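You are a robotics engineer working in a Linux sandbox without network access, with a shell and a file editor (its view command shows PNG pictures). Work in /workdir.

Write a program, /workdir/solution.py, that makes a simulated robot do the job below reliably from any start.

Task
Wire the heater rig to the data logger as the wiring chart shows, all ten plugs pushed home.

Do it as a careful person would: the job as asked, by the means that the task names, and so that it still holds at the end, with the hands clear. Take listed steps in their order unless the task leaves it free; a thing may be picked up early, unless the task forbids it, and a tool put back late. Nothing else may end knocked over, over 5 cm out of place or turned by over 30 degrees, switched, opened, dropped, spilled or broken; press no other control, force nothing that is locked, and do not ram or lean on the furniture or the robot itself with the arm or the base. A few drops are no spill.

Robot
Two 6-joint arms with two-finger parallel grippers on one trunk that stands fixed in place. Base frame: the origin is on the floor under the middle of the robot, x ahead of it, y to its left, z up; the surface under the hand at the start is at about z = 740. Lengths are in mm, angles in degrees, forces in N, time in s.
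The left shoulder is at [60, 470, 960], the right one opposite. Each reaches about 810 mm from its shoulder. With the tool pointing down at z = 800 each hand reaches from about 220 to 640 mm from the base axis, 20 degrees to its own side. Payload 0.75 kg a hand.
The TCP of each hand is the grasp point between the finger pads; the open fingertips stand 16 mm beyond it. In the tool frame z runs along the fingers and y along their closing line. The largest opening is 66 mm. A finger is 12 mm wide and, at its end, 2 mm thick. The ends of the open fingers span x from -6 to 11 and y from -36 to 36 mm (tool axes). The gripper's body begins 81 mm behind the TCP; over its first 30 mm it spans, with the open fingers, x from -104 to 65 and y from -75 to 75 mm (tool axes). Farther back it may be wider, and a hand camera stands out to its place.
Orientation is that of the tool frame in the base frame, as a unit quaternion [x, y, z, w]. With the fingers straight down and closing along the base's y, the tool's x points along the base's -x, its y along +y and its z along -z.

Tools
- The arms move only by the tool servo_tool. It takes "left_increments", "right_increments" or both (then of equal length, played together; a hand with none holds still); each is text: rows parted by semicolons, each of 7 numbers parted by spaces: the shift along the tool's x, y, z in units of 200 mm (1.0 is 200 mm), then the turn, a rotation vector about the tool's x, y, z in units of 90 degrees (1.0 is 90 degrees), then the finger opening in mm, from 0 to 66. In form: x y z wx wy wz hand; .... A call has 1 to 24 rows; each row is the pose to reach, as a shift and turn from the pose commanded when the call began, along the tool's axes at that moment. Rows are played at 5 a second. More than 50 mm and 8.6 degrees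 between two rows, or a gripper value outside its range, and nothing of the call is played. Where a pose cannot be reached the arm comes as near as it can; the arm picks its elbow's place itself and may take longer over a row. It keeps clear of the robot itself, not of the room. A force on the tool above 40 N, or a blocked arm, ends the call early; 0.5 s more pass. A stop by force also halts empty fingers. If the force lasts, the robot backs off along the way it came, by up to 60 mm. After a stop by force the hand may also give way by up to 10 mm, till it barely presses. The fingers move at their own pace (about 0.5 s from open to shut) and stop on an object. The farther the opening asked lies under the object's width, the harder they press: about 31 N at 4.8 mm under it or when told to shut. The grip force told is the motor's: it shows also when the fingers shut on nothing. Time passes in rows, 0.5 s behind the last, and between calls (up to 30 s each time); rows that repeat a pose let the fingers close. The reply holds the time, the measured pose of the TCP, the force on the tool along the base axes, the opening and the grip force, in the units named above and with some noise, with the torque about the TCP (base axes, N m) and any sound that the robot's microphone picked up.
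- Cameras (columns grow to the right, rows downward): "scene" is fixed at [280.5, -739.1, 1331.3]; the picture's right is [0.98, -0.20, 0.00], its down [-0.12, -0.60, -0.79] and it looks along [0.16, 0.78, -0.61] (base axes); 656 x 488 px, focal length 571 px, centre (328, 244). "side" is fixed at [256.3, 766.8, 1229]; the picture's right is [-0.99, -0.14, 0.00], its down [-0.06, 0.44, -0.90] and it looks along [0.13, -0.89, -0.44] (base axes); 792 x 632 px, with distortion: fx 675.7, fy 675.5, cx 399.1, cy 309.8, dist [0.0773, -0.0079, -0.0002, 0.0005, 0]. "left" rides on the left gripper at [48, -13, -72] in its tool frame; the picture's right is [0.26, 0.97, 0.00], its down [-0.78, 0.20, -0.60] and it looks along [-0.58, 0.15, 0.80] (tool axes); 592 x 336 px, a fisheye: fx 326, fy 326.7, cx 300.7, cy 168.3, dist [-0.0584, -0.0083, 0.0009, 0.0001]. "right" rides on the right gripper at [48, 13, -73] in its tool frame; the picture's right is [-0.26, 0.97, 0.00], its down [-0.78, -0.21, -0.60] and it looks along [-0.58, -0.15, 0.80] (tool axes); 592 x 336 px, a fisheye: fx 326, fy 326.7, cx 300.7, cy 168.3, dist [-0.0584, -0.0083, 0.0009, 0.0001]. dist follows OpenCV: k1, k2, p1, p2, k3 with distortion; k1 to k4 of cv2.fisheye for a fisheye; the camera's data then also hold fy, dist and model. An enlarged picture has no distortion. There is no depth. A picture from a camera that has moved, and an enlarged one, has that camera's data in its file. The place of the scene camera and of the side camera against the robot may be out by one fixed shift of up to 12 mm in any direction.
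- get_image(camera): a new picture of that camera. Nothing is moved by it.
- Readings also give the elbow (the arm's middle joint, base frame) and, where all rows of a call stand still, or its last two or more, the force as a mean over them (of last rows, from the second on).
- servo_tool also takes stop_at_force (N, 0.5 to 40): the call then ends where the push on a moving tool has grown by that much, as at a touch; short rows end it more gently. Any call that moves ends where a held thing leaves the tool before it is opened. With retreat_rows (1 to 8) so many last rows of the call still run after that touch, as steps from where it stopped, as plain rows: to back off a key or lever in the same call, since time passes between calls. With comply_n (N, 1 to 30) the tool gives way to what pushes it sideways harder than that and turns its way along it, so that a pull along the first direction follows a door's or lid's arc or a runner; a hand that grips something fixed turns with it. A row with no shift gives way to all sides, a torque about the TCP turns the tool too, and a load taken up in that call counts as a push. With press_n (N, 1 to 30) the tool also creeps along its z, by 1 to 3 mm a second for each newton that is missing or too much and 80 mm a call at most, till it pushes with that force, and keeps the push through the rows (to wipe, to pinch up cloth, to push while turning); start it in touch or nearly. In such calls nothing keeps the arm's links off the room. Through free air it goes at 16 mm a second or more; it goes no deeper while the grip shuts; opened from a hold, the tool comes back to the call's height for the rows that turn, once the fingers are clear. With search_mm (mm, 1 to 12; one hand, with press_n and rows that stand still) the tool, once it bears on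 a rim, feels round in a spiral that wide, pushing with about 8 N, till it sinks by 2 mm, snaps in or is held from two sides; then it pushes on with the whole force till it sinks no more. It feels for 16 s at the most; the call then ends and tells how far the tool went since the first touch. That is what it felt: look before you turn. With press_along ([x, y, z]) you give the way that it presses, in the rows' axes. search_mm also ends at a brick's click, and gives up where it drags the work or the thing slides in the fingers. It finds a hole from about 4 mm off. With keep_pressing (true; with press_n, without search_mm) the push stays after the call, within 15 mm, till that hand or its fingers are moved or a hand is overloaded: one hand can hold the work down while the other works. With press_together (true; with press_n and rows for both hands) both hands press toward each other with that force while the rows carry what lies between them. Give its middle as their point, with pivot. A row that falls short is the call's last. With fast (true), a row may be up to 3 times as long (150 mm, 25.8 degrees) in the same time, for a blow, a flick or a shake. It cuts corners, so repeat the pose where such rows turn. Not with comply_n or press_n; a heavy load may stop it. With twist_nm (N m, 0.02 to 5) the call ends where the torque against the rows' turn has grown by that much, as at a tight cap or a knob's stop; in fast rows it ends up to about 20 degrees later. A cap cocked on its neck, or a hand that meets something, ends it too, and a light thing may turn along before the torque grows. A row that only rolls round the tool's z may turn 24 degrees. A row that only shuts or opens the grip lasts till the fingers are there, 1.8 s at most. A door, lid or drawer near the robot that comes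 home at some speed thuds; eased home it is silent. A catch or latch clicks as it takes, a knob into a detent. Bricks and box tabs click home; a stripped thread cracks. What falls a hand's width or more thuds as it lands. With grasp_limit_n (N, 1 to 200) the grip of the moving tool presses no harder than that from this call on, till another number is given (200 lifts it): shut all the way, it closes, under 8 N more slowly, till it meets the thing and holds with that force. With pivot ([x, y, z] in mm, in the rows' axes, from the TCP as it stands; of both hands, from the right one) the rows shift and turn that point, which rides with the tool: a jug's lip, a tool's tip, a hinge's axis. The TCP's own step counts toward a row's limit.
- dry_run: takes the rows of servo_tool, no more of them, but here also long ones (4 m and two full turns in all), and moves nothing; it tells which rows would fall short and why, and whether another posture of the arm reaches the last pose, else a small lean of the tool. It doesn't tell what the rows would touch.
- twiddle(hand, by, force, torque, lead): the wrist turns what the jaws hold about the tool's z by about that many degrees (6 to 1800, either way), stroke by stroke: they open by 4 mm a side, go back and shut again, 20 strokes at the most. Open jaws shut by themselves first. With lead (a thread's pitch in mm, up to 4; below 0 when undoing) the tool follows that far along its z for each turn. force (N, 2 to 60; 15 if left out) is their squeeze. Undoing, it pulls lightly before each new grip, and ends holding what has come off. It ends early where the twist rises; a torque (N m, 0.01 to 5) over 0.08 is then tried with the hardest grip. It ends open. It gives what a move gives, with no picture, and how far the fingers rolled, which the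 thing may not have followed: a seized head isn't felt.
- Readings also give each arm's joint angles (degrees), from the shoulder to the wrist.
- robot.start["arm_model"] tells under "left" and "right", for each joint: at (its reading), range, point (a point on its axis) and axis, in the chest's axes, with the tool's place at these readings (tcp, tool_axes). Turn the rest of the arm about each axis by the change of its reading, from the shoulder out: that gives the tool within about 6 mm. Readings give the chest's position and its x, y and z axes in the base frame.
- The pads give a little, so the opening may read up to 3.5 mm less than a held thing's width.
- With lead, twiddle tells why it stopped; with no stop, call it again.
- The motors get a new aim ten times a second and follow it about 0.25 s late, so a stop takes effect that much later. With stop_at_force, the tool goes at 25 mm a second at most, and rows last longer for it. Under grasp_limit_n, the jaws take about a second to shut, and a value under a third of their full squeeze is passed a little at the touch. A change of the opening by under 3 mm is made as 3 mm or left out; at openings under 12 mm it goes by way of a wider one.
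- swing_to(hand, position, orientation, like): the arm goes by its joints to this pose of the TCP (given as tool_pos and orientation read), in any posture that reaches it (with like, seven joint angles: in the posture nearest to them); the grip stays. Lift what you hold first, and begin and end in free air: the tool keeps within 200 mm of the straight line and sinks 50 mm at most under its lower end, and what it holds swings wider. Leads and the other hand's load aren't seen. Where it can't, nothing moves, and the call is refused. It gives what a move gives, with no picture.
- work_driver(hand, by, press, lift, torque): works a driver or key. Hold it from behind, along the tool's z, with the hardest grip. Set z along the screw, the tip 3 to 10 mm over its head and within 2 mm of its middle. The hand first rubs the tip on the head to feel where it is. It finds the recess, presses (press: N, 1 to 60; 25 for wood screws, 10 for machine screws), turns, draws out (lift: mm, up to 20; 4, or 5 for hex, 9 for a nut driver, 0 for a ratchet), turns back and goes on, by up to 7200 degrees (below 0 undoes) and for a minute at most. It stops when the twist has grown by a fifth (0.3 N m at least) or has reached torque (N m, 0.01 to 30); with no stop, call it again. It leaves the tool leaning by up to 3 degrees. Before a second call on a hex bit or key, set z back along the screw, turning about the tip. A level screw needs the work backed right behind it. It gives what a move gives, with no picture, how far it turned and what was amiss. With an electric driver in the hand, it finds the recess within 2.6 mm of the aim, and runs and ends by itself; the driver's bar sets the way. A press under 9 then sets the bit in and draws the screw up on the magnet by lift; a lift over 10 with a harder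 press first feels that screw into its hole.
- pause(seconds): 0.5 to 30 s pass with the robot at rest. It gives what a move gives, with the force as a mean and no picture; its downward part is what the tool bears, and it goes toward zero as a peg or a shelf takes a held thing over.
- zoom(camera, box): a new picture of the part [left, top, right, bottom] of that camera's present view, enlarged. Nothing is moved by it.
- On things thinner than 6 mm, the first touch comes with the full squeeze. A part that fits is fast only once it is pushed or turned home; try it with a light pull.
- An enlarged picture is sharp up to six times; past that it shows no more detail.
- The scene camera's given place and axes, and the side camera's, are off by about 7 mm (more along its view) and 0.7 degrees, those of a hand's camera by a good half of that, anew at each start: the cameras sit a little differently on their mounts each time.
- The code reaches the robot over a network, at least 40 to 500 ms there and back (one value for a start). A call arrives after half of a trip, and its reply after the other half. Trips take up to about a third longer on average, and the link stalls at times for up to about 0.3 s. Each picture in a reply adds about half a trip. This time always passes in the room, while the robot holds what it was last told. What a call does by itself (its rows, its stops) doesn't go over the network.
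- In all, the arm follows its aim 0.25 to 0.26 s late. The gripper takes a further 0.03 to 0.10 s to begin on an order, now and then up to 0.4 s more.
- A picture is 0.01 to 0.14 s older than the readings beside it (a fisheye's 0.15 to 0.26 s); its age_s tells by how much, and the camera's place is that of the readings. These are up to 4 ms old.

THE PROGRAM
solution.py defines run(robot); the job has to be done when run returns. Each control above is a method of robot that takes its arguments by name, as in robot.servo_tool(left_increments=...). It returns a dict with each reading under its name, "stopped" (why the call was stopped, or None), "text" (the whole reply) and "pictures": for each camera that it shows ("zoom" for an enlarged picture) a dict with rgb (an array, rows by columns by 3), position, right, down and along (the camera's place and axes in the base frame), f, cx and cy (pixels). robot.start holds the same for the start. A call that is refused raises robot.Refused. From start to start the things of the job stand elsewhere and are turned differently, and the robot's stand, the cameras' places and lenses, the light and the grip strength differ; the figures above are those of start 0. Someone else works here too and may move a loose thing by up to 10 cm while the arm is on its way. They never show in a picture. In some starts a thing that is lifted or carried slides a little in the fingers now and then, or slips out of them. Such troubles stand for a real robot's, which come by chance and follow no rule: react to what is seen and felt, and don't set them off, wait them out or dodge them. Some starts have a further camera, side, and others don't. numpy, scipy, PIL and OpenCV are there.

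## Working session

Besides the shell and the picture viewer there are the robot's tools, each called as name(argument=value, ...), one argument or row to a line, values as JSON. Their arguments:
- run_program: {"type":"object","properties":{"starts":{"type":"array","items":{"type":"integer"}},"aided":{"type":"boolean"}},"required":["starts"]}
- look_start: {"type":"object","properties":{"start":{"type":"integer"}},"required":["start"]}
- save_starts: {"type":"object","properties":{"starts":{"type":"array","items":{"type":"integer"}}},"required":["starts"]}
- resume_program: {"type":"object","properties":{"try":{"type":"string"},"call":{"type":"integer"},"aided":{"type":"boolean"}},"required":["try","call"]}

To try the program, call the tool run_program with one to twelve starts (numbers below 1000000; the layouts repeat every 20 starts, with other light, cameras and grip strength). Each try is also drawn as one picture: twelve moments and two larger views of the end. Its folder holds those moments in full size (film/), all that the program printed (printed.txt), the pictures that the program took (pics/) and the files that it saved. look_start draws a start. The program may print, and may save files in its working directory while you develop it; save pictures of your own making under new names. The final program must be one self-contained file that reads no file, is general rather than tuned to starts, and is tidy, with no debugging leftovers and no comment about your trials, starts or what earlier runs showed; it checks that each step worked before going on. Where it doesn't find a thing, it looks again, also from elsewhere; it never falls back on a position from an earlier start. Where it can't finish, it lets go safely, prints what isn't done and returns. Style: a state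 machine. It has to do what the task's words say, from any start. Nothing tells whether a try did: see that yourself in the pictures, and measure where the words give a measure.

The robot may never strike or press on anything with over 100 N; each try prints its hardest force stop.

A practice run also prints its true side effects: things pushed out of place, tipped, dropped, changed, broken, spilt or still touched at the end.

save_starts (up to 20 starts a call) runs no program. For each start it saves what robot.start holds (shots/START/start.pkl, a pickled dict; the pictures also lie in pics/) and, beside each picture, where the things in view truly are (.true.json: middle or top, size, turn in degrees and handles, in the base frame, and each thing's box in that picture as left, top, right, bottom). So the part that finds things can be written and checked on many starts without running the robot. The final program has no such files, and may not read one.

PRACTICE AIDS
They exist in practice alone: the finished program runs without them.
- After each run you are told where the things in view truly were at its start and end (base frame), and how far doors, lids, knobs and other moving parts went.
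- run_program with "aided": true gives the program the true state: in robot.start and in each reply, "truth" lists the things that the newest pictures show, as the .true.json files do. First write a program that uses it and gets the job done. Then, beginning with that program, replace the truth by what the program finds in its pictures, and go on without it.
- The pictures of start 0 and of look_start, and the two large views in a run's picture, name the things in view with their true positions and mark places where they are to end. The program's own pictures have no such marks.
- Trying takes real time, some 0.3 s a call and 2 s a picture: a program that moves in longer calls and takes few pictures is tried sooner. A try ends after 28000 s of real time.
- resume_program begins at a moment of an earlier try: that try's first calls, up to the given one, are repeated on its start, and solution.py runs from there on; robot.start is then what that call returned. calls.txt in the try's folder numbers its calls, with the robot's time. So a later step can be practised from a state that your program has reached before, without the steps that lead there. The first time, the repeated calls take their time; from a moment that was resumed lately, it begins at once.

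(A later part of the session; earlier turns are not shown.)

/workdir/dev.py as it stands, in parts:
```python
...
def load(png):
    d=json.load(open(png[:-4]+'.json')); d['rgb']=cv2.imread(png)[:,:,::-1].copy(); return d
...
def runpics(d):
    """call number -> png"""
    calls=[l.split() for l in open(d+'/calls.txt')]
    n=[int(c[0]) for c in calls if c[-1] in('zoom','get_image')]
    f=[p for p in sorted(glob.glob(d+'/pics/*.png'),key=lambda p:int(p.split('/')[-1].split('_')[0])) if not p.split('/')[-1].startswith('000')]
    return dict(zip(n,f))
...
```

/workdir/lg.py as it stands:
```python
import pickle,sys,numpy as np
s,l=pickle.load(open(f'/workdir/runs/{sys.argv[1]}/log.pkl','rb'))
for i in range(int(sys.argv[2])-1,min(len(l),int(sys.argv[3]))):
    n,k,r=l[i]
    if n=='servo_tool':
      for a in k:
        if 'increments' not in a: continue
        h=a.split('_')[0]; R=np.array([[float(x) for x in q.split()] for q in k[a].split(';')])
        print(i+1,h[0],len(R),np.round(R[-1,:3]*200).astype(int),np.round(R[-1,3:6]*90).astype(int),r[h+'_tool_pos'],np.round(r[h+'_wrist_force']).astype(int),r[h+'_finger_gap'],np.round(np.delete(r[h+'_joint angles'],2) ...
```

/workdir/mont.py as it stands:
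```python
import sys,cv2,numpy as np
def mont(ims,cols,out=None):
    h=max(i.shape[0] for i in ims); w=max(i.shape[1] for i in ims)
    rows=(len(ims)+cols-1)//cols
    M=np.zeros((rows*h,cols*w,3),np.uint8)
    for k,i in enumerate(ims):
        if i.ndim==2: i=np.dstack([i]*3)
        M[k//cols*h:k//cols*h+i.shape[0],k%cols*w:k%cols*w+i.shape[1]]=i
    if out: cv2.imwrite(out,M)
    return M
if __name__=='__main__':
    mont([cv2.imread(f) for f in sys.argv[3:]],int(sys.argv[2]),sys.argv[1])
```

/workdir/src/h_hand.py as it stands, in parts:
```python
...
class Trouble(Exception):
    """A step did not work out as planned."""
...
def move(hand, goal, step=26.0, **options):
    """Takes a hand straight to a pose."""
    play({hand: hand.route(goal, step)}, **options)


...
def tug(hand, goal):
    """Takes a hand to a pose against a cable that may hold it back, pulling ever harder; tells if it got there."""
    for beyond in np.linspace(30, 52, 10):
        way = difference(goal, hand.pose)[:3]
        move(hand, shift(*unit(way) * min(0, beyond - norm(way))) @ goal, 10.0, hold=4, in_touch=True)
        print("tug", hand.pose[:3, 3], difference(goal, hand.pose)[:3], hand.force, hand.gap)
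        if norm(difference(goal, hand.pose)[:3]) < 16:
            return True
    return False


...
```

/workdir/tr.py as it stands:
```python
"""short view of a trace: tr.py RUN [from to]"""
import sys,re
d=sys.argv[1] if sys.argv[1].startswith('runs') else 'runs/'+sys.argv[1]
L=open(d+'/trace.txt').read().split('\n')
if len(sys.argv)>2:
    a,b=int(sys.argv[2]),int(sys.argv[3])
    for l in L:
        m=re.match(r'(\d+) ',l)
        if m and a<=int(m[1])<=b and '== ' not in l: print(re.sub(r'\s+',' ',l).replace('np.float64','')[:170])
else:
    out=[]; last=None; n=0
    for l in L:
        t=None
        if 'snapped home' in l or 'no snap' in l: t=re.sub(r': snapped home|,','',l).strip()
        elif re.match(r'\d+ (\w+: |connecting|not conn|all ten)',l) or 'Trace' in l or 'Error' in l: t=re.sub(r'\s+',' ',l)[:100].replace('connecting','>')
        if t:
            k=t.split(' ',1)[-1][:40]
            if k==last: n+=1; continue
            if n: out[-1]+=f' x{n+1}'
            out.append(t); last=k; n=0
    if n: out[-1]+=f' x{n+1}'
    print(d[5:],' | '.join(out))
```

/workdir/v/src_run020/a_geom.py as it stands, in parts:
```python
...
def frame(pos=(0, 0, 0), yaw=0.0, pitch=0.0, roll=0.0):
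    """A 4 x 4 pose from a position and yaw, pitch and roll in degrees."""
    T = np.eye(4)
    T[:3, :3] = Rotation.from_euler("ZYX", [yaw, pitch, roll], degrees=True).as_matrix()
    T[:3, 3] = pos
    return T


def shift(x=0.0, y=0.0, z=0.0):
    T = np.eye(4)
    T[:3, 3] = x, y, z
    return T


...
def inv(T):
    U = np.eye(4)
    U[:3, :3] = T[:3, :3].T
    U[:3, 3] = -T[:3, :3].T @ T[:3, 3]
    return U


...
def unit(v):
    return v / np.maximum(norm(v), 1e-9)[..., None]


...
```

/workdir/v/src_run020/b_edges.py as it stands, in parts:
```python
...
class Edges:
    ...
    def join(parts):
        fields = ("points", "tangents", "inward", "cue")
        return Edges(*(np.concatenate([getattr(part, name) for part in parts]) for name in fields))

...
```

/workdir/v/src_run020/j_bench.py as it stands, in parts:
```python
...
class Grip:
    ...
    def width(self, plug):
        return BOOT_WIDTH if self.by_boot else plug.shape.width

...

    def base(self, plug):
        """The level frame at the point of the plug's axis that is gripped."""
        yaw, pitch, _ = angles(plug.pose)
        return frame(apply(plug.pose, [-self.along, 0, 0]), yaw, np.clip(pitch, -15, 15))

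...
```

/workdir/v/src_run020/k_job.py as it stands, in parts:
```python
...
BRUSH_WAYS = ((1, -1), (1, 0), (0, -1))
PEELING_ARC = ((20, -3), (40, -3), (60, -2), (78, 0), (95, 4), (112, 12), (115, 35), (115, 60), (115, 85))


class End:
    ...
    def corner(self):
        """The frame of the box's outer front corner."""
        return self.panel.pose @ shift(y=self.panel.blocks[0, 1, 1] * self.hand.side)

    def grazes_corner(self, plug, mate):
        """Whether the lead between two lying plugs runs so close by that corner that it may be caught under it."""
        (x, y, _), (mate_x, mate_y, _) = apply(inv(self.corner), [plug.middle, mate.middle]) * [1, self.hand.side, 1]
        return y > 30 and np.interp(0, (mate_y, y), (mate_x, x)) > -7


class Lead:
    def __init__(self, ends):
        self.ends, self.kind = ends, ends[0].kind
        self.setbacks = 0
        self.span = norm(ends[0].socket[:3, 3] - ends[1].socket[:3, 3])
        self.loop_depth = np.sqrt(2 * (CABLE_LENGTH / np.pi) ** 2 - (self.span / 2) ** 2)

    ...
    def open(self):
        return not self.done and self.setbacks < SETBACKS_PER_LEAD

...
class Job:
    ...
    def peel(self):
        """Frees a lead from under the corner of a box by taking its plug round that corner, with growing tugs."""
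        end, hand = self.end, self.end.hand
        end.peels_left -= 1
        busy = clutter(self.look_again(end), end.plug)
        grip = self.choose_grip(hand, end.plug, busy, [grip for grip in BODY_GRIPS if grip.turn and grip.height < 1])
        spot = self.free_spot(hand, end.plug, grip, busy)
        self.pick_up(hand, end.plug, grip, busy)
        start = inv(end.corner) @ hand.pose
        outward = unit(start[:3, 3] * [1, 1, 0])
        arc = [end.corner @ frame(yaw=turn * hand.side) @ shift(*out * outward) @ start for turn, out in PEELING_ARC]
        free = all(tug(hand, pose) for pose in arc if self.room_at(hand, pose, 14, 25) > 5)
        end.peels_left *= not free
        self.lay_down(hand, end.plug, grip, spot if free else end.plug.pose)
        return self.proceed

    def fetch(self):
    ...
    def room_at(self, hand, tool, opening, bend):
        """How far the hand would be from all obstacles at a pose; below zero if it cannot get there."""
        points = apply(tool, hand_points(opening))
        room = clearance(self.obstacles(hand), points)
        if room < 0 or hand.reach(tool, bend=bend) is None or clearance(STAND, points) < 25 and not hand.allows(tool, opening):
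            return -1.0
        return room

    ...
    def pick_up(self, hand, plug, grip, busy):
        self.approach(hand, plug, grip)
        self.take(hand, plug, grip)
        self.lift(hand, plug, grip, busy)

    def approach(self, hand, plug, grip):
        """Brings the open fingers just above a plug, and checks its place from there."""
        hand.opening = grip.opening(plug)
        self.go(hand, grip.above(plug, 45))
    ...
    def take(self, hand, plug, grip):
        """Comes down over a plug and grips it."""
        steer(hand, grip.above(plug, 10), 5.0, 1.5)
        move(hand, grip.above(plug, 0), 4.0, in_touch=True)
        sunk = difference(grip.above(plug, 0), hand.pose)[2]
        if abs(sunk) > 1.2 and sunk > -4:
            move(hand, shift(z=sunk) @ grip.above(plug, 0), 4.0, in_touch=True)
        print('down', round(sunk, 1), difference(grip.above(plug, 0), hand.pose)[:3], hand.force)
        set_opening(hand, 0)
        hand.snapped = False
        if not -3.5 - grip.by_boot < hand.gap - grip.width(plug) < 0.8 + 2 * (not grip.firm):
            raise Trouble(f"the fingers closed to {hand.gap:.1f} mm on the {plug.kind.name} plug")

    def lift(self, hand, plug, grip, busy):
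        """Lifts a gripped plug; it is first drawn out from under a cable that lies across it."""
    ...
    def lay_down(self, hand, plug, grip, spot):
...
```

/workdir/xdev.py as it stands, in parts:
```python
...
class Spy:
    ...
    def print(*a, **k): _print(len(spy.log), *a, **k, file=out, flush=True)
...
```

View /workdir/v/a.png

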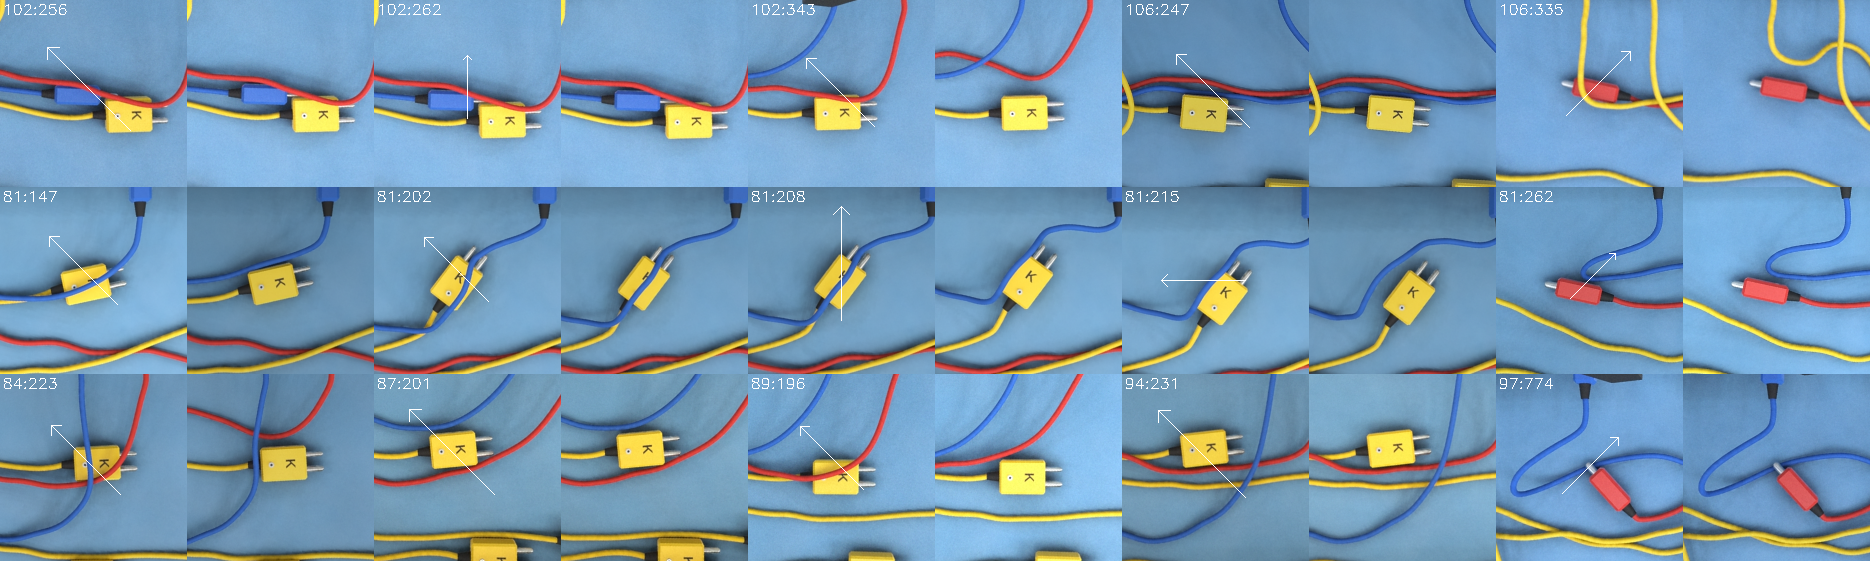

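```bash
cd /workdir && cat > t52.py <<'EOF'
import sys,pickle,re,glob,numpy as np
for d in sorted(glob.glob('runs/020_*')+glob.glob('runs/016_*')):
    T=open(d+'/trace.txt').read(); log=pickle.load(open(d+'/log.pkl','rb'))[1]; o={'l':[],'r':[]}
    for m in re.finditer(r'^(\d+) grip \S+ \[(.*?)\].*\n(?:\d+ (?:near|spot).*\n)+(\d+) down',T,re.M):
        g=eval(m[2]); c=int(m[3]); n,k,r=log[c]; h=next(a for a in k if 'incr' in a).split('_')[0]
        if g[6]:
            later=[q[h+'_finger_gap'] for n,k,q in log[c+1:c+4] if n=='servo_tool']
            o[h[0]].append(f"{r[h+'_finger_gap']:.1f}"+(f">{later[-1]:.1f}" if abs(later[-1]-r[h+'_finger_gap'])>.3 else '')+'h'*(g[5]>4)+(f"@{c}" if 24.5<r[h+'_finger_gap'] or 13.6<r[h+'_finger_gap']<22 else ''))
    print(d[5:],' '.join(o['l']),'|',' '.join(o['r']))
EOF
python t52.py; python - <<'EOF'
from dev import *
ims=[]
for d,cs in (('runs/020_start81',range(153,166)),('runs/020_start106',range(62,100)),('runs/020_start98',range(43,60))):
    P=runpics(d)
    for c in cs:
        if c in P:
            im=cv2.resize(cv2.imread(P[c]),(310,310),interpolation=cv2.INTER_AREA); cv2.putText(im,f'{d[-3:]}:{c}',(4,18),0,.6,(0,0,255),2); ims.append(im)
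mont(ims,6,'v/a.png')
EOF
```

```text
016_start61 13.1 23.9 12.9 23.9 23.9 | 13.0 23.9 12.9 23.9 23.9
016_start64 12.8 13.0 23.9 23.9 23.9 | 12.8 12.8 23.9 23.9 23.9
016_start65 13.1 12.7 23.8 23.8 23.8 | 13.1 12.9 23.8 23.8 23.8
016_start67 12.9 12.9 23.8 23.8 24.4 | 12.9 12.9 23.8 24.4 23.8
016_start69 13.0 23.8 23.8 23.8 12.8 | 13.0 23.8 23.8 23.8 12.8
016_start73 12.8 13.0h 23.8 23.8 24.4 | 13.0 12.8 23.8 23.8 24.4
016_start74 13.0 12.1 13.0 23.9 23.9 23.9 | 13.0 13.0 25.7h@320 23.9 24.8@528
016_start75 12.9 23.9 12.9 23.9 24.6@467 | 12.9 25.0@147 12.9 24.4 25.0@451
016_start77 13.0 23.8 23.8 23.8 13.0 0.0>13.7 0.0>14.0 0.0>14.0 | 13.0 23.8 23.8 23.8 13.0
016_start78 27.4>35.3@99 24.5 23.8 13.0 13.0 23.8 | 23.8h 23.8 13.0 13.0 23.8
016_start82 23.7 12.8 12.8 23.7 23.7 | 23.7 12.8 12.8 23.7 23.7 12.8
016_start86 12.8 26.6>34.6@150 25.2h@165 25.0@213 23.8 12.8 23.8 | 12.8 23.8 23.8 12.8 23.8
020_start102 23.9 13.0 13.0 23.9 23.9 | 23.9 13.0 13.0h 23.9 23.9
020_start106 26.4>34.4@68 25.8>33.8h@82 24.2 13.0 23.8 12.8 23.8 | 23.8 13.1 23.8h 12.8 23.8
020_start81 13.2 24.0 13.0h 24.0 24.0 | 13.0 24.6>26.0h@160 24.0 13.0 24.0 24.0
020_start84 12.8 12.8 23.8 23.8 23.8 | 12.8 12.8 23.8h 23.8 23.8
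020_start85 12.9 12.9 23.8 23.8 23.8 | 12.9 12.9 23.8 23.8 23.8
020_start87 13.1 12.8 23.7 23.7 24.6@481 | 12.8 12.8 24.0h 24.3 23.7
020_start89 12.9 12.9 23.7 24.1 23.7 | 12.9 12.9 24.1 23.7 23.7
020_start93 24.5 23.8 13.0 13.0 24.5 | 23.8 23.8 13.0 13.0 24.5
020_start94 12.8 12.9 23.8 23.8 23.8 | 12.8 12.8 23.8h 23.8 25.2@470
020_start95 13.0 23.8 12.8 24.6@371 24.6@470 | 12.8 25.5@152 12.8 24.6@389 24.9@454
020_start97 13.0 13.0 23.9 23.9 23.9 13.0 | 13.0 16.7>24.8@238 16.7>24.8@252 17.4>25.4@267 17.4>25.4h@280 17.4>25.4@295 13.0 13.0 13.0 23.9 23.9 23.9 13.0
020_start98 23.8 23.8 12.9 12.9h 23.8 | 23.8h 23.8 12.9 12.9 23.8
```

View /workdir/v/a.png

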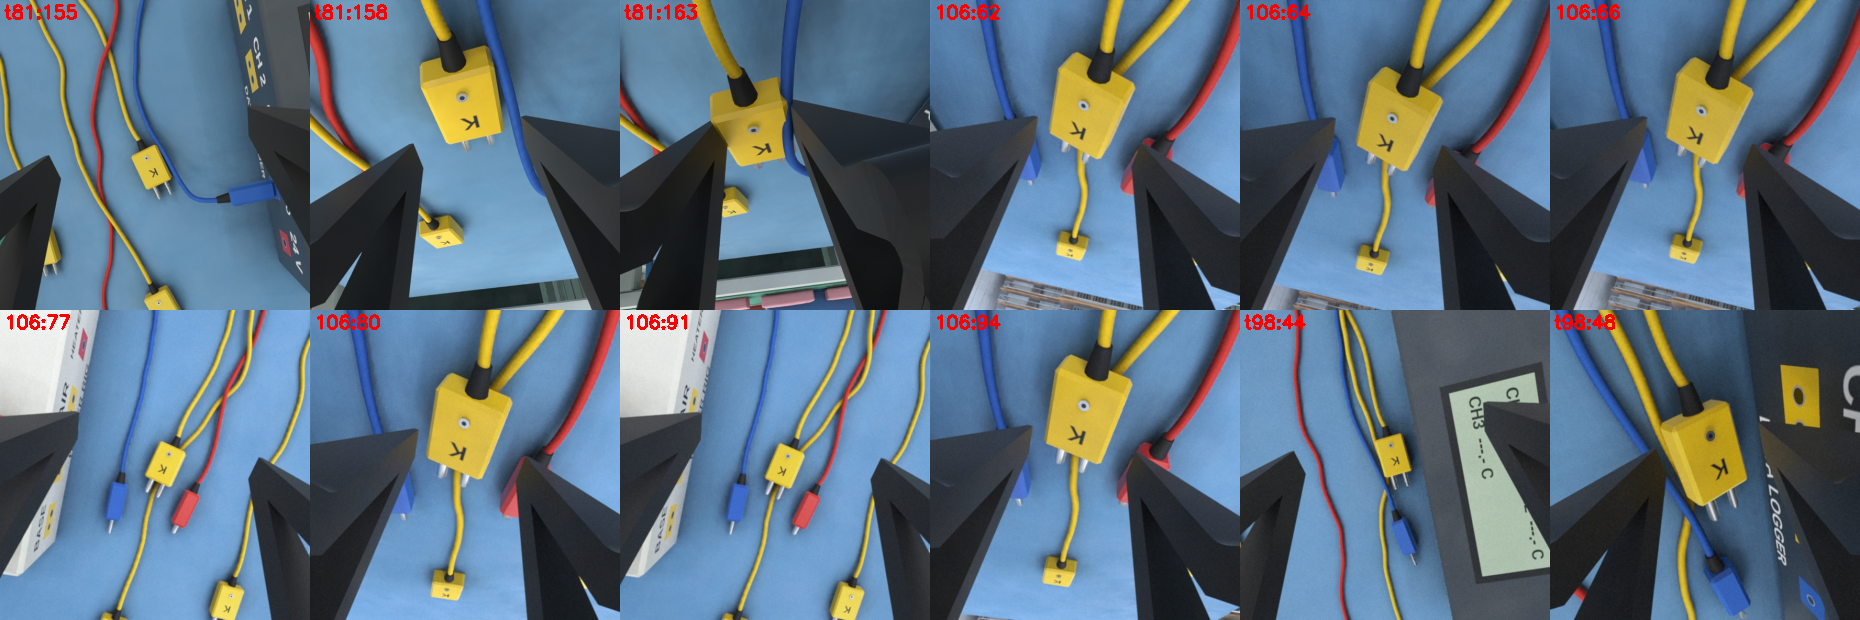

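```bash
cd /workdir && python tr.py 020_start95 129 200 | cut -c1-150; echo; python tr.py 020_start87 98 122 | cut -c1-110; python tr.py 020_start87 371 485 | grep -v "near\|down" | cut -c1-150; echo;  python tr.py 020_start98 312 332 | cut -c1-110
```

```text
129 loose [('y', 387, 348, 750, 92, 1.44), ('y', 259, 308, 746, 87, 1.39), ('y', 264, 88, 748, 88, 1.34), ('r', 423, 121, 748, 62, 1.13)]
129 loose [('y', 227, -188, 746, -94, 1.45), ('y', 240, -408, 746, -93, 1.41), ('y', 419, -142, 746, -77, 1.18), ('r', 331, -347, 747, -99, 1.44)]
129 connecting BASE to CH 2
131 grip 5.7 [41.5, 15, 18, 0, 3.5, -0.5, False, True] roll 0 [ 419.2 -143.4 747.1] [-77.3 -0.8 -1.3]
131 spot [ 352.9 -160. 748.5] [-77.3 0. 0. ]
135 near 1.0 [-1. -0.6 0.1 1. 0.7 0.4]
137 down -0.0 [ 0.2 0.2 -0. ] [-4. -6.6 3.5]
146 grip 0.0 [21, 25, 0, 0, 5.5, 1.4, True, False] roll 0 [ 354.3 -147.3 749.2] [-86.2 -1.1 -0.3]
149 near 0.95 [-0.9 -0.4 1.5 -9.9 -2.3 0.3]
152 down -2.1 [ 0.5 -1. 2.3] [-1.3 -1.8 1.7]
155 slid [ 1.2 0.1 2.6 -9.9 -0. 0.2]
166 moves 35 15 [36, 1, 2]
169 fetch: the yellow plug lies where the fingers cannot get at it
173 grip 0.6 [21, 18, 0, 0, 5.5, 1.4, True, False] roll 0 [385.6 310.8 748.2] [85.7 -0.9 0.4]
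176 near 0.91 [-1.2 1.1 -1.1 -0.9 0.9 -0.3]
179 down -0.7 [-0.1 -0.2 -0.7] [ 0.7 -0.4 2.6]
186 CH 2 [-29.5 0.1 4.5] 0.92 162 [-2.5 -4.6 2.8]
188 CH 2 [-14.2 0. 0.1] 0.72 131 [-3.2 -4.7 2. ]
190 CH 2 [-8.3 -0.1 -0.6] 0.72 114 [-4.5 -4. 2. ]
192 CH 2 [-3.9 0.2 -0.4] 0.69 98 [-3.4 -4.1 2.2]
195 CH 2 [ 3.4 -0.2 0.3] 0.76 89 [-10.9 -2.5 2.6]
197 CH 2 [5.6 0.1 0.3] 0.74 90 [-18.2 -3.9 0.6]
199 CH 2 [9.9 0.1 0.4] 0.67 96 [-0.8 -3.6 1. ]
200 ! heard: snap

100 FAN [6.9 0.2 0.4] 0.81 19 [-8.3 5. -2.2]
102 FAN [11.3 -0.2 0.7] 0.71 27 [-14. 3.7 -2.6]
104 FAN [13.4 0. 0.2] 0.62 29 [-10. 12.5 5. ]
105 ! stopped in row 7 (left hand): the arm was blocked; the commanded pose is now the measured one
106 FAN [13.3 -0.1 0.3] 0.67 30 [0.4 1.2 1.6]
107 ! stopped in row 6 (left hand): the arm was blocked; the commanded pose is now the measured one
108 FAN [13.2 -0.2 0.5] 0.67 30 [-0.1 1.6 1.3]
109 ! stopped in row 6 (left hand): the arm was blocked; the commanded pose is now the measured one
110 FAN [13.3 -0.1 0.4] 0.68 31 [-0.8 3.4 1.1]
111 FAN: pushed in, but no snap was heard
117 FAN gap 0.2 0.68 183 1.0
371 loose [('y', 236, 291, 748, 90, 1.45)]
371 loose [('y', 229, -205, 748, -91, 1.4)]
371 connecting AIR to CH 1
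440 grip 4.6 [8, 0, -17, 180, 4.0, 0.5, False, False] roll 0 [ 228.7 -204.4 748.4] [-91. -0. -1.3]
442 spot [ 268.4 -221.4 748.5] [-91. 0. 0.]
459 grip 0.0 [21, 25, 0, 0, 5.5, 1.4, True, False] roll 0 [ 268.6 -204.4 748. ] [-89.2 -0. -1.1]
474 grip 0.7 [21, 11, 6, 0, 5.5, 1.4, True, False] roll 0 [235.9 291.5 747.5] [90.1 1.1 0.5]
484 slid [-1.6 -0.2 0.1 -6.4 0.2 -0.1]

312 FAN [ 6.7 -0.1 -0.2] 0.9 16 [-9.2 2.5 -1.2]
314 FAN [12.4 0.1 -0.2] 0.84 22 [-15.1 5.1 -1.5]
316 FAN [14.1 0.2 -0.1] 0.79 20 [-3.6 4.1 3.4]
318 FAN [14.3 0.1 -0.3] 0.79 21 [-2.6 4.2 4.9]
319 ! stopped in row 6 (left hand): the arm was blocked; the commanded pose is now the measured one
320 FAN [14.1 0.2 -0.2] 0.79 22 [-0.2 0.8 1.4]
321 ! stopped in row 6 (left hand): the arm was blocked; the commanded pose is now the measured one
322 FAN [14.2 0.1 -0.2] 0.79 25 [ 1.7 -1. 2.7]
323 FAN: pushed in, but no snap was heard
329 FAN gap 0.6 0.63 211 1.0
```

```bash
cd /workdir && python - <<'EOF'
import pickle,glob
for d in sorted(glob.glob('runs/020_*')+glob.glob('runs/016_*')+glob.glob('runs/014_*')):
    s,l=pickle.load(open(d+'/log.pkl','rb')); T=open(d+'/trace.txt').read()
    H=[(i+1,r.get('heard')) for i,(n,k,r) in enumerate(l) if r.get('heard')]
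    ns=sum('snap' in str(h) for i,h in H)
    if 'no snap' in T or ns!=10:
        c=[int(x.split()[0]) for x in T.split('\n') if 'no snap' in x]
        print(d,ns,c,[(i,h) for i,h in H if any(-25<i-q<8 for q in c)], set(h for i,h in H))
EOF
python tr.py 020_start87 88 104; python lg.py 020_start87 95 111;  python tr.py 020_start98 300 314; python lg.py 020_start98 307 323
```

```text
runs/014_start41 3 [193, 215, 237] [] {'snap'}
runs/014_start47 6 [] [] {'snap'}
runs/014_start49 8 [] [] {'snap'}
runs/014_start53 8 [] [] {'snap'}
runs/014_start55 6 [] [] {'snap'}
runs/014_start58 9 [478] [] {'snap'}
runs/014_start66 6 [] [] {'snap'}
runs/016_start75 10 [293] [(270, 'snap'), (291, 'snap')] {'snap'}
runs/016_start77 8 [] [] {'snap'}
runs/016_start82 11 [] [] {'snap', 'pop'}
runs/020_start87 9 [111] [] {'snap'}
runs/020_start97 8 [] [] {'snap'}
runs/020_start98 9 [323] [] {'snap'}
93 FAN [-30.9 -1.6 5.2] 0.91 20 [-3. 6.7 2.2]
95 FAN [-15.4 1.9 -0.4] 0.9 18 [-3.4 6.8 1.6]
97 FAN [-6.4 -0.1 -0. ] 0.83 29 [-3.8 6.8 1.9]
100 FAN [6.9 0.2 0.4] 0.81 19 [-8.3 5. -2.2]
102 FAN [11.3 -0.2 0.7] 0.71 27 [-14. 3.7 -2.6]
104 FAN [13.4 0. 0.2] 0.62 29 [-10. 12.5 5. ]
96 l 3 [-6 -1  3] [0 0 0] [404.7, 33.5, 790.6] [-4  7  2] 12.8 [ 61  47  73 -33  55  76] 
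98 l 6 [-7  1  4] [0 0 0] [412.2, 33.3, 790.1] [-6  8  3] 12.8 [ 60  48  72 -32  55  74] 
99 l 7 [-24  17   9] [-1 -1 -2] [417.7, 33.6, 790.5] [-8  5 -2] 12.8 [ 60  49  71 -32  55  73] 
101 l 5 [-23  13   9] [-1 -1 -2] [422.7, 33.3, 790.3] [-14   4  -3] 12.8 [ 59  49  70 -32  55  72] 
103 l 9 [ 38 -29 -14] [2 2 3] [424.8, 33.6, 790.5] [-10  12   5] 12.8 [ 59  50  68 -31  57  72] 
105 l 11 [-6  2 -9] [ 1 -1  0] [424.5, 34.2, 790.2] [0 1 2] 12.8 [ 59  49  69 -32  56  72] stopped in row 7 (left hand): the arm wa
107 l 11 [-4  2 -3] [ 1  0 -1] [424.5, 34.1, 790.0] [0 2 1] 12.8 [ 59  49  70 -32  55  72] stopped in row 6 (left hand): the arm wa
109 l 11 [-4  0  0] [0 0 0] [424.6, 34.1, 790.0] [-1  3  1] 12.8 [ 59  49  70 -32  55  72] stopped in row 6 (left hand): the arm wa
111 l 5 [0 0 0] [0 0 0] [424.6, 34.1, 790.0] [-2  4  0] 12.8 [ 59  49  70 -32  55  72] 
303 FAN [-31.6 -2.2 6.3] 0.94 0 [-4.2 6.1 2.2]
305 FAN [-13.6 -1.2 -0.1] 0.91 0 [-5.7 7. 2. ]
307 FAN [-8.6 0.9 -0.4] 0.96 0 [-3.4 5.4 1.2]
309 FAN [-3.6 -0.5 0.7] 0.92 13 [-5.1 5.9 1.2]
312 FAN [ 6.7 -0.1 -0.2] 0.9 16 [-9.2 2.5 -1.2]
314 FAN [12.4 0.1 -0.2] 0.84 22 [-15.1 5.1 -1.5]
308 l 3 [-4 -1  2] [0 0 0] [444.3, 30.5, 790.5] [-5  6  1] 12.9 [ 55  49  68 -25  50  69] 
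310 l 4 [-5  1  3] [0 0 0] [449.5, 31.0, 789.3] [-5  6  1] 12.9 [ 55  50  68 -25  50  68] 
311 l 7 [-27  18   6] [-1 -2 -2] [454.7, 31.2, 789.2] [-9  2 -1] 12.9 [ 54  50  68 -26  50  68] 
313 l 5 [-24  14   7] [-1 -1 -2] [460.3, 31.3, 788.9] [-15   5  -2] 12.9 [ 54  51  66 -26  50  67] 
315 l 9 [ 41 -31  -9] [2 2 3] [461.9, 30.5, 789.3] [-4  4  3] 12.9 [ 54  51  65 -25  51  67] 
317 l 11 [ 3 -4 -2] [0 0 0] [462.0, 30.3, 789.3] [-3  4  5] 12.9 [ 54  51  64 -25  51  67] 
319 l 11 [-8  3 -8] [ 0 -1 -1] [461.9, 30.4, 789.2] [0 1 1] 12.9 [ 54  51  65 -25  51  67] stopped in row 6 (left hand): the arm wa
321 l 11 [1 2 5] [0 1 0] [462.0, 30.3, 789.3] [ 2 -1  3] 12.9 [ 54  51  64 -25  52  67] stopped in row 6 (left hand): the arm wa
323 l 5 [0 0 0] [0 0 0] [462.0, 30.3, 789.3] [-4  3  2] 12.9 [ 54  51  64 -25  52  67] 
```

```bash
cd /workdir && cat > solution.py <<'EOF'
import numpy as np
from scipy.spatial.transform import Rotation
def run(robot):
    r=robot.start; R=Rotation.from_quat(r['left_orientation']).as_matrix()
    print(r['left_tool_pos'],r['left_wrist_force'],r['left_finger_gap'])
    d=R.T@np.array([-4.0,0,0])/200
    for k in range(12):
        r=robot.servo_tool(left_increments=';'.join(['%f %f %f 0 0 0 0'%tuple(d)]*3))
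        print(k,r['left_tool_pos'],r['left_wrist_force'],r['left_finger_gap'],r.get('heard'),r['stopped'])
        if r.get('heard') or r['left_tool_pos'][0]<robot.start['left_tool_pos'][0]-14: break
EOF
python - <<'EOF'
import re,glob
for d in sorted(glob.glob('/workdir/runs/020_*')):
    T=open(d+'/trace.txt').read(); o=[]
    for lab in ('FAN','TACHO'):
        o.append(lab+' '+' '.join(f"{float(m[1]):.1f}" for m in re.finditer(r'^\d+ '+lab+r' \[ *(\S+) ',T,re.M) if float(m[1])>0))
    print(d[-3:],o)
EOF
```

```text
102 ['FAN 6.4 13.2', 'TACHO 3.4 7.7 9.6 13.2']
106 ['FAN 7.1 12.0 14.3', 'TACHO 4.9 8.5 10.3 12.7 14.6']
t81 ['FAN 4.2 10.7 13.1', 'TACHO 2.8 6.3 9.2 12.2 14.1']
t84 ['FAN 0.4 5.5 10.0 14.0', 'TACHO 6.0 9.1 12.7']
t85 ['FAN 4.1 9.3 13.9', 'TACHO 6.7 9.4 12.9']
t87 ['FAN 6.9 11.3 13.4 13.3 13.2 13.3', 'TACHO 5.8 9.3 13.8']
t89 ['FAN 4.0 9.6 13.2', 'TACHO 4.2 8.7 12.9']
t93 ['FAN 8.1 10.6 13.9', 'TACHO 3.6 8.5 12.6']
t94 ['FAN 6.8 10.3 14.2', 'TACHO 5.0 8.8 12.5']
t95 ['FAN 6.0 8.3 12.4', 'TACHO 1.1 6.5 9.7 11.9']
t97 ['FAN 5.0 8.7 13.1', 'TACHO 4.8 9.2 13.2']
t98 ['FAN 6.7 12.4 14.1 14.3 14.1 14.2', 'TACHO 3.5 8.1 12.0 13.5']
```

resume_program(
  try="020_start87",
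  call=111,
)

```text
start 87: the program ran to its end; ended at 200 s after 6 calls; force stops 0; side effects: wr lead4 a is still touched; picture: runs/021_start87/film.png
truly, at the start (base frame, mm): thermocouple lead middle [227.0, 49.0, 742.0]; thermocouple plug middle [227.0, 298.0, 746.0], turned 0.0 degrees; thermocouple plug middle [226.0, -201.0, 746.0], turned 180.0 degrees; thermocouple lead middle [248.0, -26.0, 742.0]; thermocouple plug middle [260.0, 222.0, 746.0], turned -3.0 degrees; thermocouple plug middle [237.0, -276.0, 746.0], turned 176.0 degrees; thermocouple lead middle [307.0, 79.0, 742.0]; thermocouple plug middle [312.0, 329.0, 746.0], turned -1.0 degrees; thermocouple plug middle [300.0, -170.0, 746.0], turned 179.0 degrees; heater lead middle [368.0, -111.0, 743.0]; heater plug middle [389.0, 135.0, 747.0], turned -4.0 degrees; heater plug middle [346.0, -358.0, 746.0], turned 175.0 degrees; fan lead middle [388.0, 2.0, 742.0]; fan plug middle [377.0, 252.0, 746.0], turned 3.0 degrees; fan plug middle [402.0, -247.0, 746.0], turned -177.0 degrees; wiring chart middle [652.0, -124.0, 906.0], turned -89.0 degrees
truly, at the end (base frame, mm): thermocouple lead middle [227.0, 49.0, 742.0]; thermocouple plug middle [227.0, 298.0, 746.0], turned 0.0 degrees; thermocouple plug middle [226.0, -201.0, 746.0], turned 180.0 degrees; thermocouple lead middle [248.0, -26.0, 742.0]; thermocouple plug middle [260.0, 222.0, 746.0], turned -3.0 degrees; thermocouple plug middle [237.0, -276.0, 746.0], turned 176.0 degrees; thermocouple lead middle [307.0, 79.0, 742.0]; thermocouple plug middle [312.0, 329.0, 746.0], turned -1.0 degrees; thermocouple plug middle [300.0, -170.0, 746.0], turned 179.0 degrees; heater lead middle [362.0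, -111.0, 744.0]; heater plug middle [387.0, 134.0, 746.0], turned -11.0 degrees; heater plug middle [346.0, -358.0, 746.0], turned 175.0 degrees; fan lead middle [345.0, -51.0, 757.0]; fan plug middle [398.0, 26.0, 772.0], turned -91.0 degrees; fan plug middle [423.0, -215.0, 776.0], turned -90.0 degrees; wiring chart middle [652.0, -124.0, 906.0], turned -89.0 degrees
[424.7, 34.2, 790.0] [-1.7, 5.0, 0.8] 12.8
0 [424.6, 34.3, 790.0] [1.4, -1.5, 0.7] 12.8 None None
1 [424.6, 34.4, 789.9] [4.4, -4.8, -1.1] 12.8 None None
2 [424.5, 34.7, 789.8] [9.7, -9.4, -2.2] 12.8 None None
3 [422.9, 35.4, 789.7] [14.9, -13.7, -5.5] 12.8 None None
4 [421.0, 35.3, 789.6] [14.0, -12.5, -5.0] 12.8 None None
5 [400.8, 31.0, 786.3] [3.2, -6.2, -1.5] 12.8 pop None
```

```bash
cd /workdir && python - <<'EOF'
def sub(f,a,b,n=1):
    s=open(f).read(); assert s.count(a)==n,(f,a,s.count(a)); open(f,'w').write(s.replace(a,b))
f='src/k_job.py'
sub(f,'''        start = inv(end.corner) @ hand.pose
        outward = unit(start[:3, 3] * [1, 1, 0])
        arc = [end.corner @ frame(yaw=turn * hand.side) @ shift(*out * outward) @ start for turn, out in PEELING_ARC]
        free = all(tug(hand, pose) for pose in arc if self.room_at(hand, pose, 14, 25) > 5)
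        end.peels_left *= not free
        self.lay_down(hand, end.plug, grip, spot if free else end.plug.pose)
        return self.proceed
''','''        for share, out in PEELING_ARC:
            move(hand, end.round_corner(start, share, out), 10.0, in_touch=True)
        goals = [end.round_corner(start, 1, out) for out in (110, 85, 60, 35)]
        if tug(hand, next((goal for goal in goals if self.room_at(hand, goal, 14, 25) > 5), hand.pose)):
            end.peels_left = 0
        self.lay_down(hand, end.plug, grip, end.plug.pose if end.peels_left else spot)
        return self.proceed
''')
sub(f,'''        self.pick_up(hand, end.plug, grip, busy)
        for share, out''','''        self.pick_up(hand, end.plug, grip, busy)
        start = hand.pose
        for share, out''')
sub(f,'''PEELING_ARC = ((20, -3), (40, -3), (60, -2), (78, 0), (95, 4), (112, 12), (115, 35), (115, 60), (115, 85))
''','''PEELING_ARC = ((0.2, -3), (0.4, -3), (0.6, -2), (0.8, 0), (1, 4))
''')
sub(f,'''        return y > 30 and np.interp(0, (mate_y, y), (mate_x, x)) > -7
''','''        return y > 30 and np.interp(0, (mate_y, y), (mate_x, x)) > -7

    def round_corner(self, pose, share, out):
        """A pose swung about that corner by a share of the way to the box's front, and moved out from the corner."""
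        local = inv(self.corner) @ pose
        outward = unit(local[:3, 3] * [1, 1, 0])
        turn = 200 - np.degrees(np.arctan2(outward[1] * self.hand.side, outward[0])) % 360
        return self.corner @ frame(yaw=share * turn * self.hand.side) @ shift(*out * outward) @ local
''')
sub('src/h_hand.py','np.linspace(30, 52, 10)','np.linspace(30, 54, 14)')
sub(f,'''        self.take(hand, plug, grip)
        self.lift(hand, plug, grip, busy)
''','''        self.take(hand, plug, grip)
        self.lift(hand, plug, grip, busy)
        if not grip.holds(plug, hand.gap):
            self.lay_down(hand, plug, grip, shift(z=2) @ plug.pose)
            raise Trouble(f"the fingers did not hold the {plug.kind.name} plug cleanly")
''')
sub(f,'''        if not -3.5 - grip.by_boot < hand.gap - grip.width(plug) < 0.8 + 2 * (not grip.firm):
''','''        if not grip.holds(plug, hand.gap):
''')
sub('src/j_bench.py','''    def base(self, plug):''','''    def holds(self, plug, gap):
        """Whether this gap of the shut fingers means that they hold the plug, and no cable with it."""
        return -3.5 - self.by_boot < gap - self.width(plug) < 0.8 + 2 * (not self.firm)

    def base(self, plug):''')
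EOF
python - <<'EOF'
import sys,pickle,re,glob,numpy as np
# gap after the lift for the grips that only move a plug
for d in sorted(glob.glob('/workdir/runs/020_*')+glob.glob('/workdir/runs/016_*')):
    T=open(d+'/trace.txt').read(); log=pickle.load(open(d+'/log.pkl','rb'))[1]; o=[]
    for m in re.finditer(r'^(\d+) grip \S+ \[(.*?)\].*\n(?:\d+ (?:near|spot).*\n)+(\d+) down',T,re.M):
        g=eval(m[2]); c=int(m[3]); n,k,r=log[c]; h=next(a for a in k if 'incr' in a).split('_')[0]
        if not g[6]: o.append(('B' if g[7] else '')+f"{r[h+'_finger_gap']:.1f}>{log[c+1][2][h+'_finger_gap']:.1f}")
    if o: print(d[-3:],' '.join(o[:9]))
EOF
cat src/*.py xdev.py > solution.py
```

```text
t61 23.9>23.9 12.9>12.9
t64 12.8>12.8 23.9>23.9
t65 23.9>23.9 B5.5>5.5
t67 23.8>23.8 25.7>25.4
t69 B0.0>0.0 B5.7>5.7 13.0>13.0 13.0>13.0 12.8>12.8 13.0>12.8 13.0>13.0 13.0>13.0 13.0>13.0
t73 23.8>23.8 25.2>25.2
t74 12.1>12.1 17.1>17.1 25.7>24.5 B6.2>6.2
t75 B6.0>6.0 25.4>25.4
t77 13.0>13.0 13.0>13.0 13.0>13.0 13.0>13.0 17.6>17.6 13.0>13.0 13.0>13.0 B5.4>5.4 13.0>13.0
t78 B6.1>6.1
t82 12.8>12.8 13.0>12.8 12.8>12.8 12.8>12.8 12.8>12.8 23.7>23.7 23.7>23.7 23.7>23.7
t86 B4.8>4.8 B2.4>2.4 24.0>24.0 12.8>12.8
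102 13.0>13.0 14.6>13.0
106 B5.4>5.4
t84 12.9>12.9
t85 12.9>12.9
t87 25.6>25.0
t94 12.8>12.8 B6.0>6.0
t95 B6.1>6.1
t97 13.0>13.0 13.0>13.0 13.0>13.0 13.0>13.0 13.0>13.0 13.0>13.0 13.0>13.0 13.0>13.0
t98 21.1>20.5 B5.9>5.9
```

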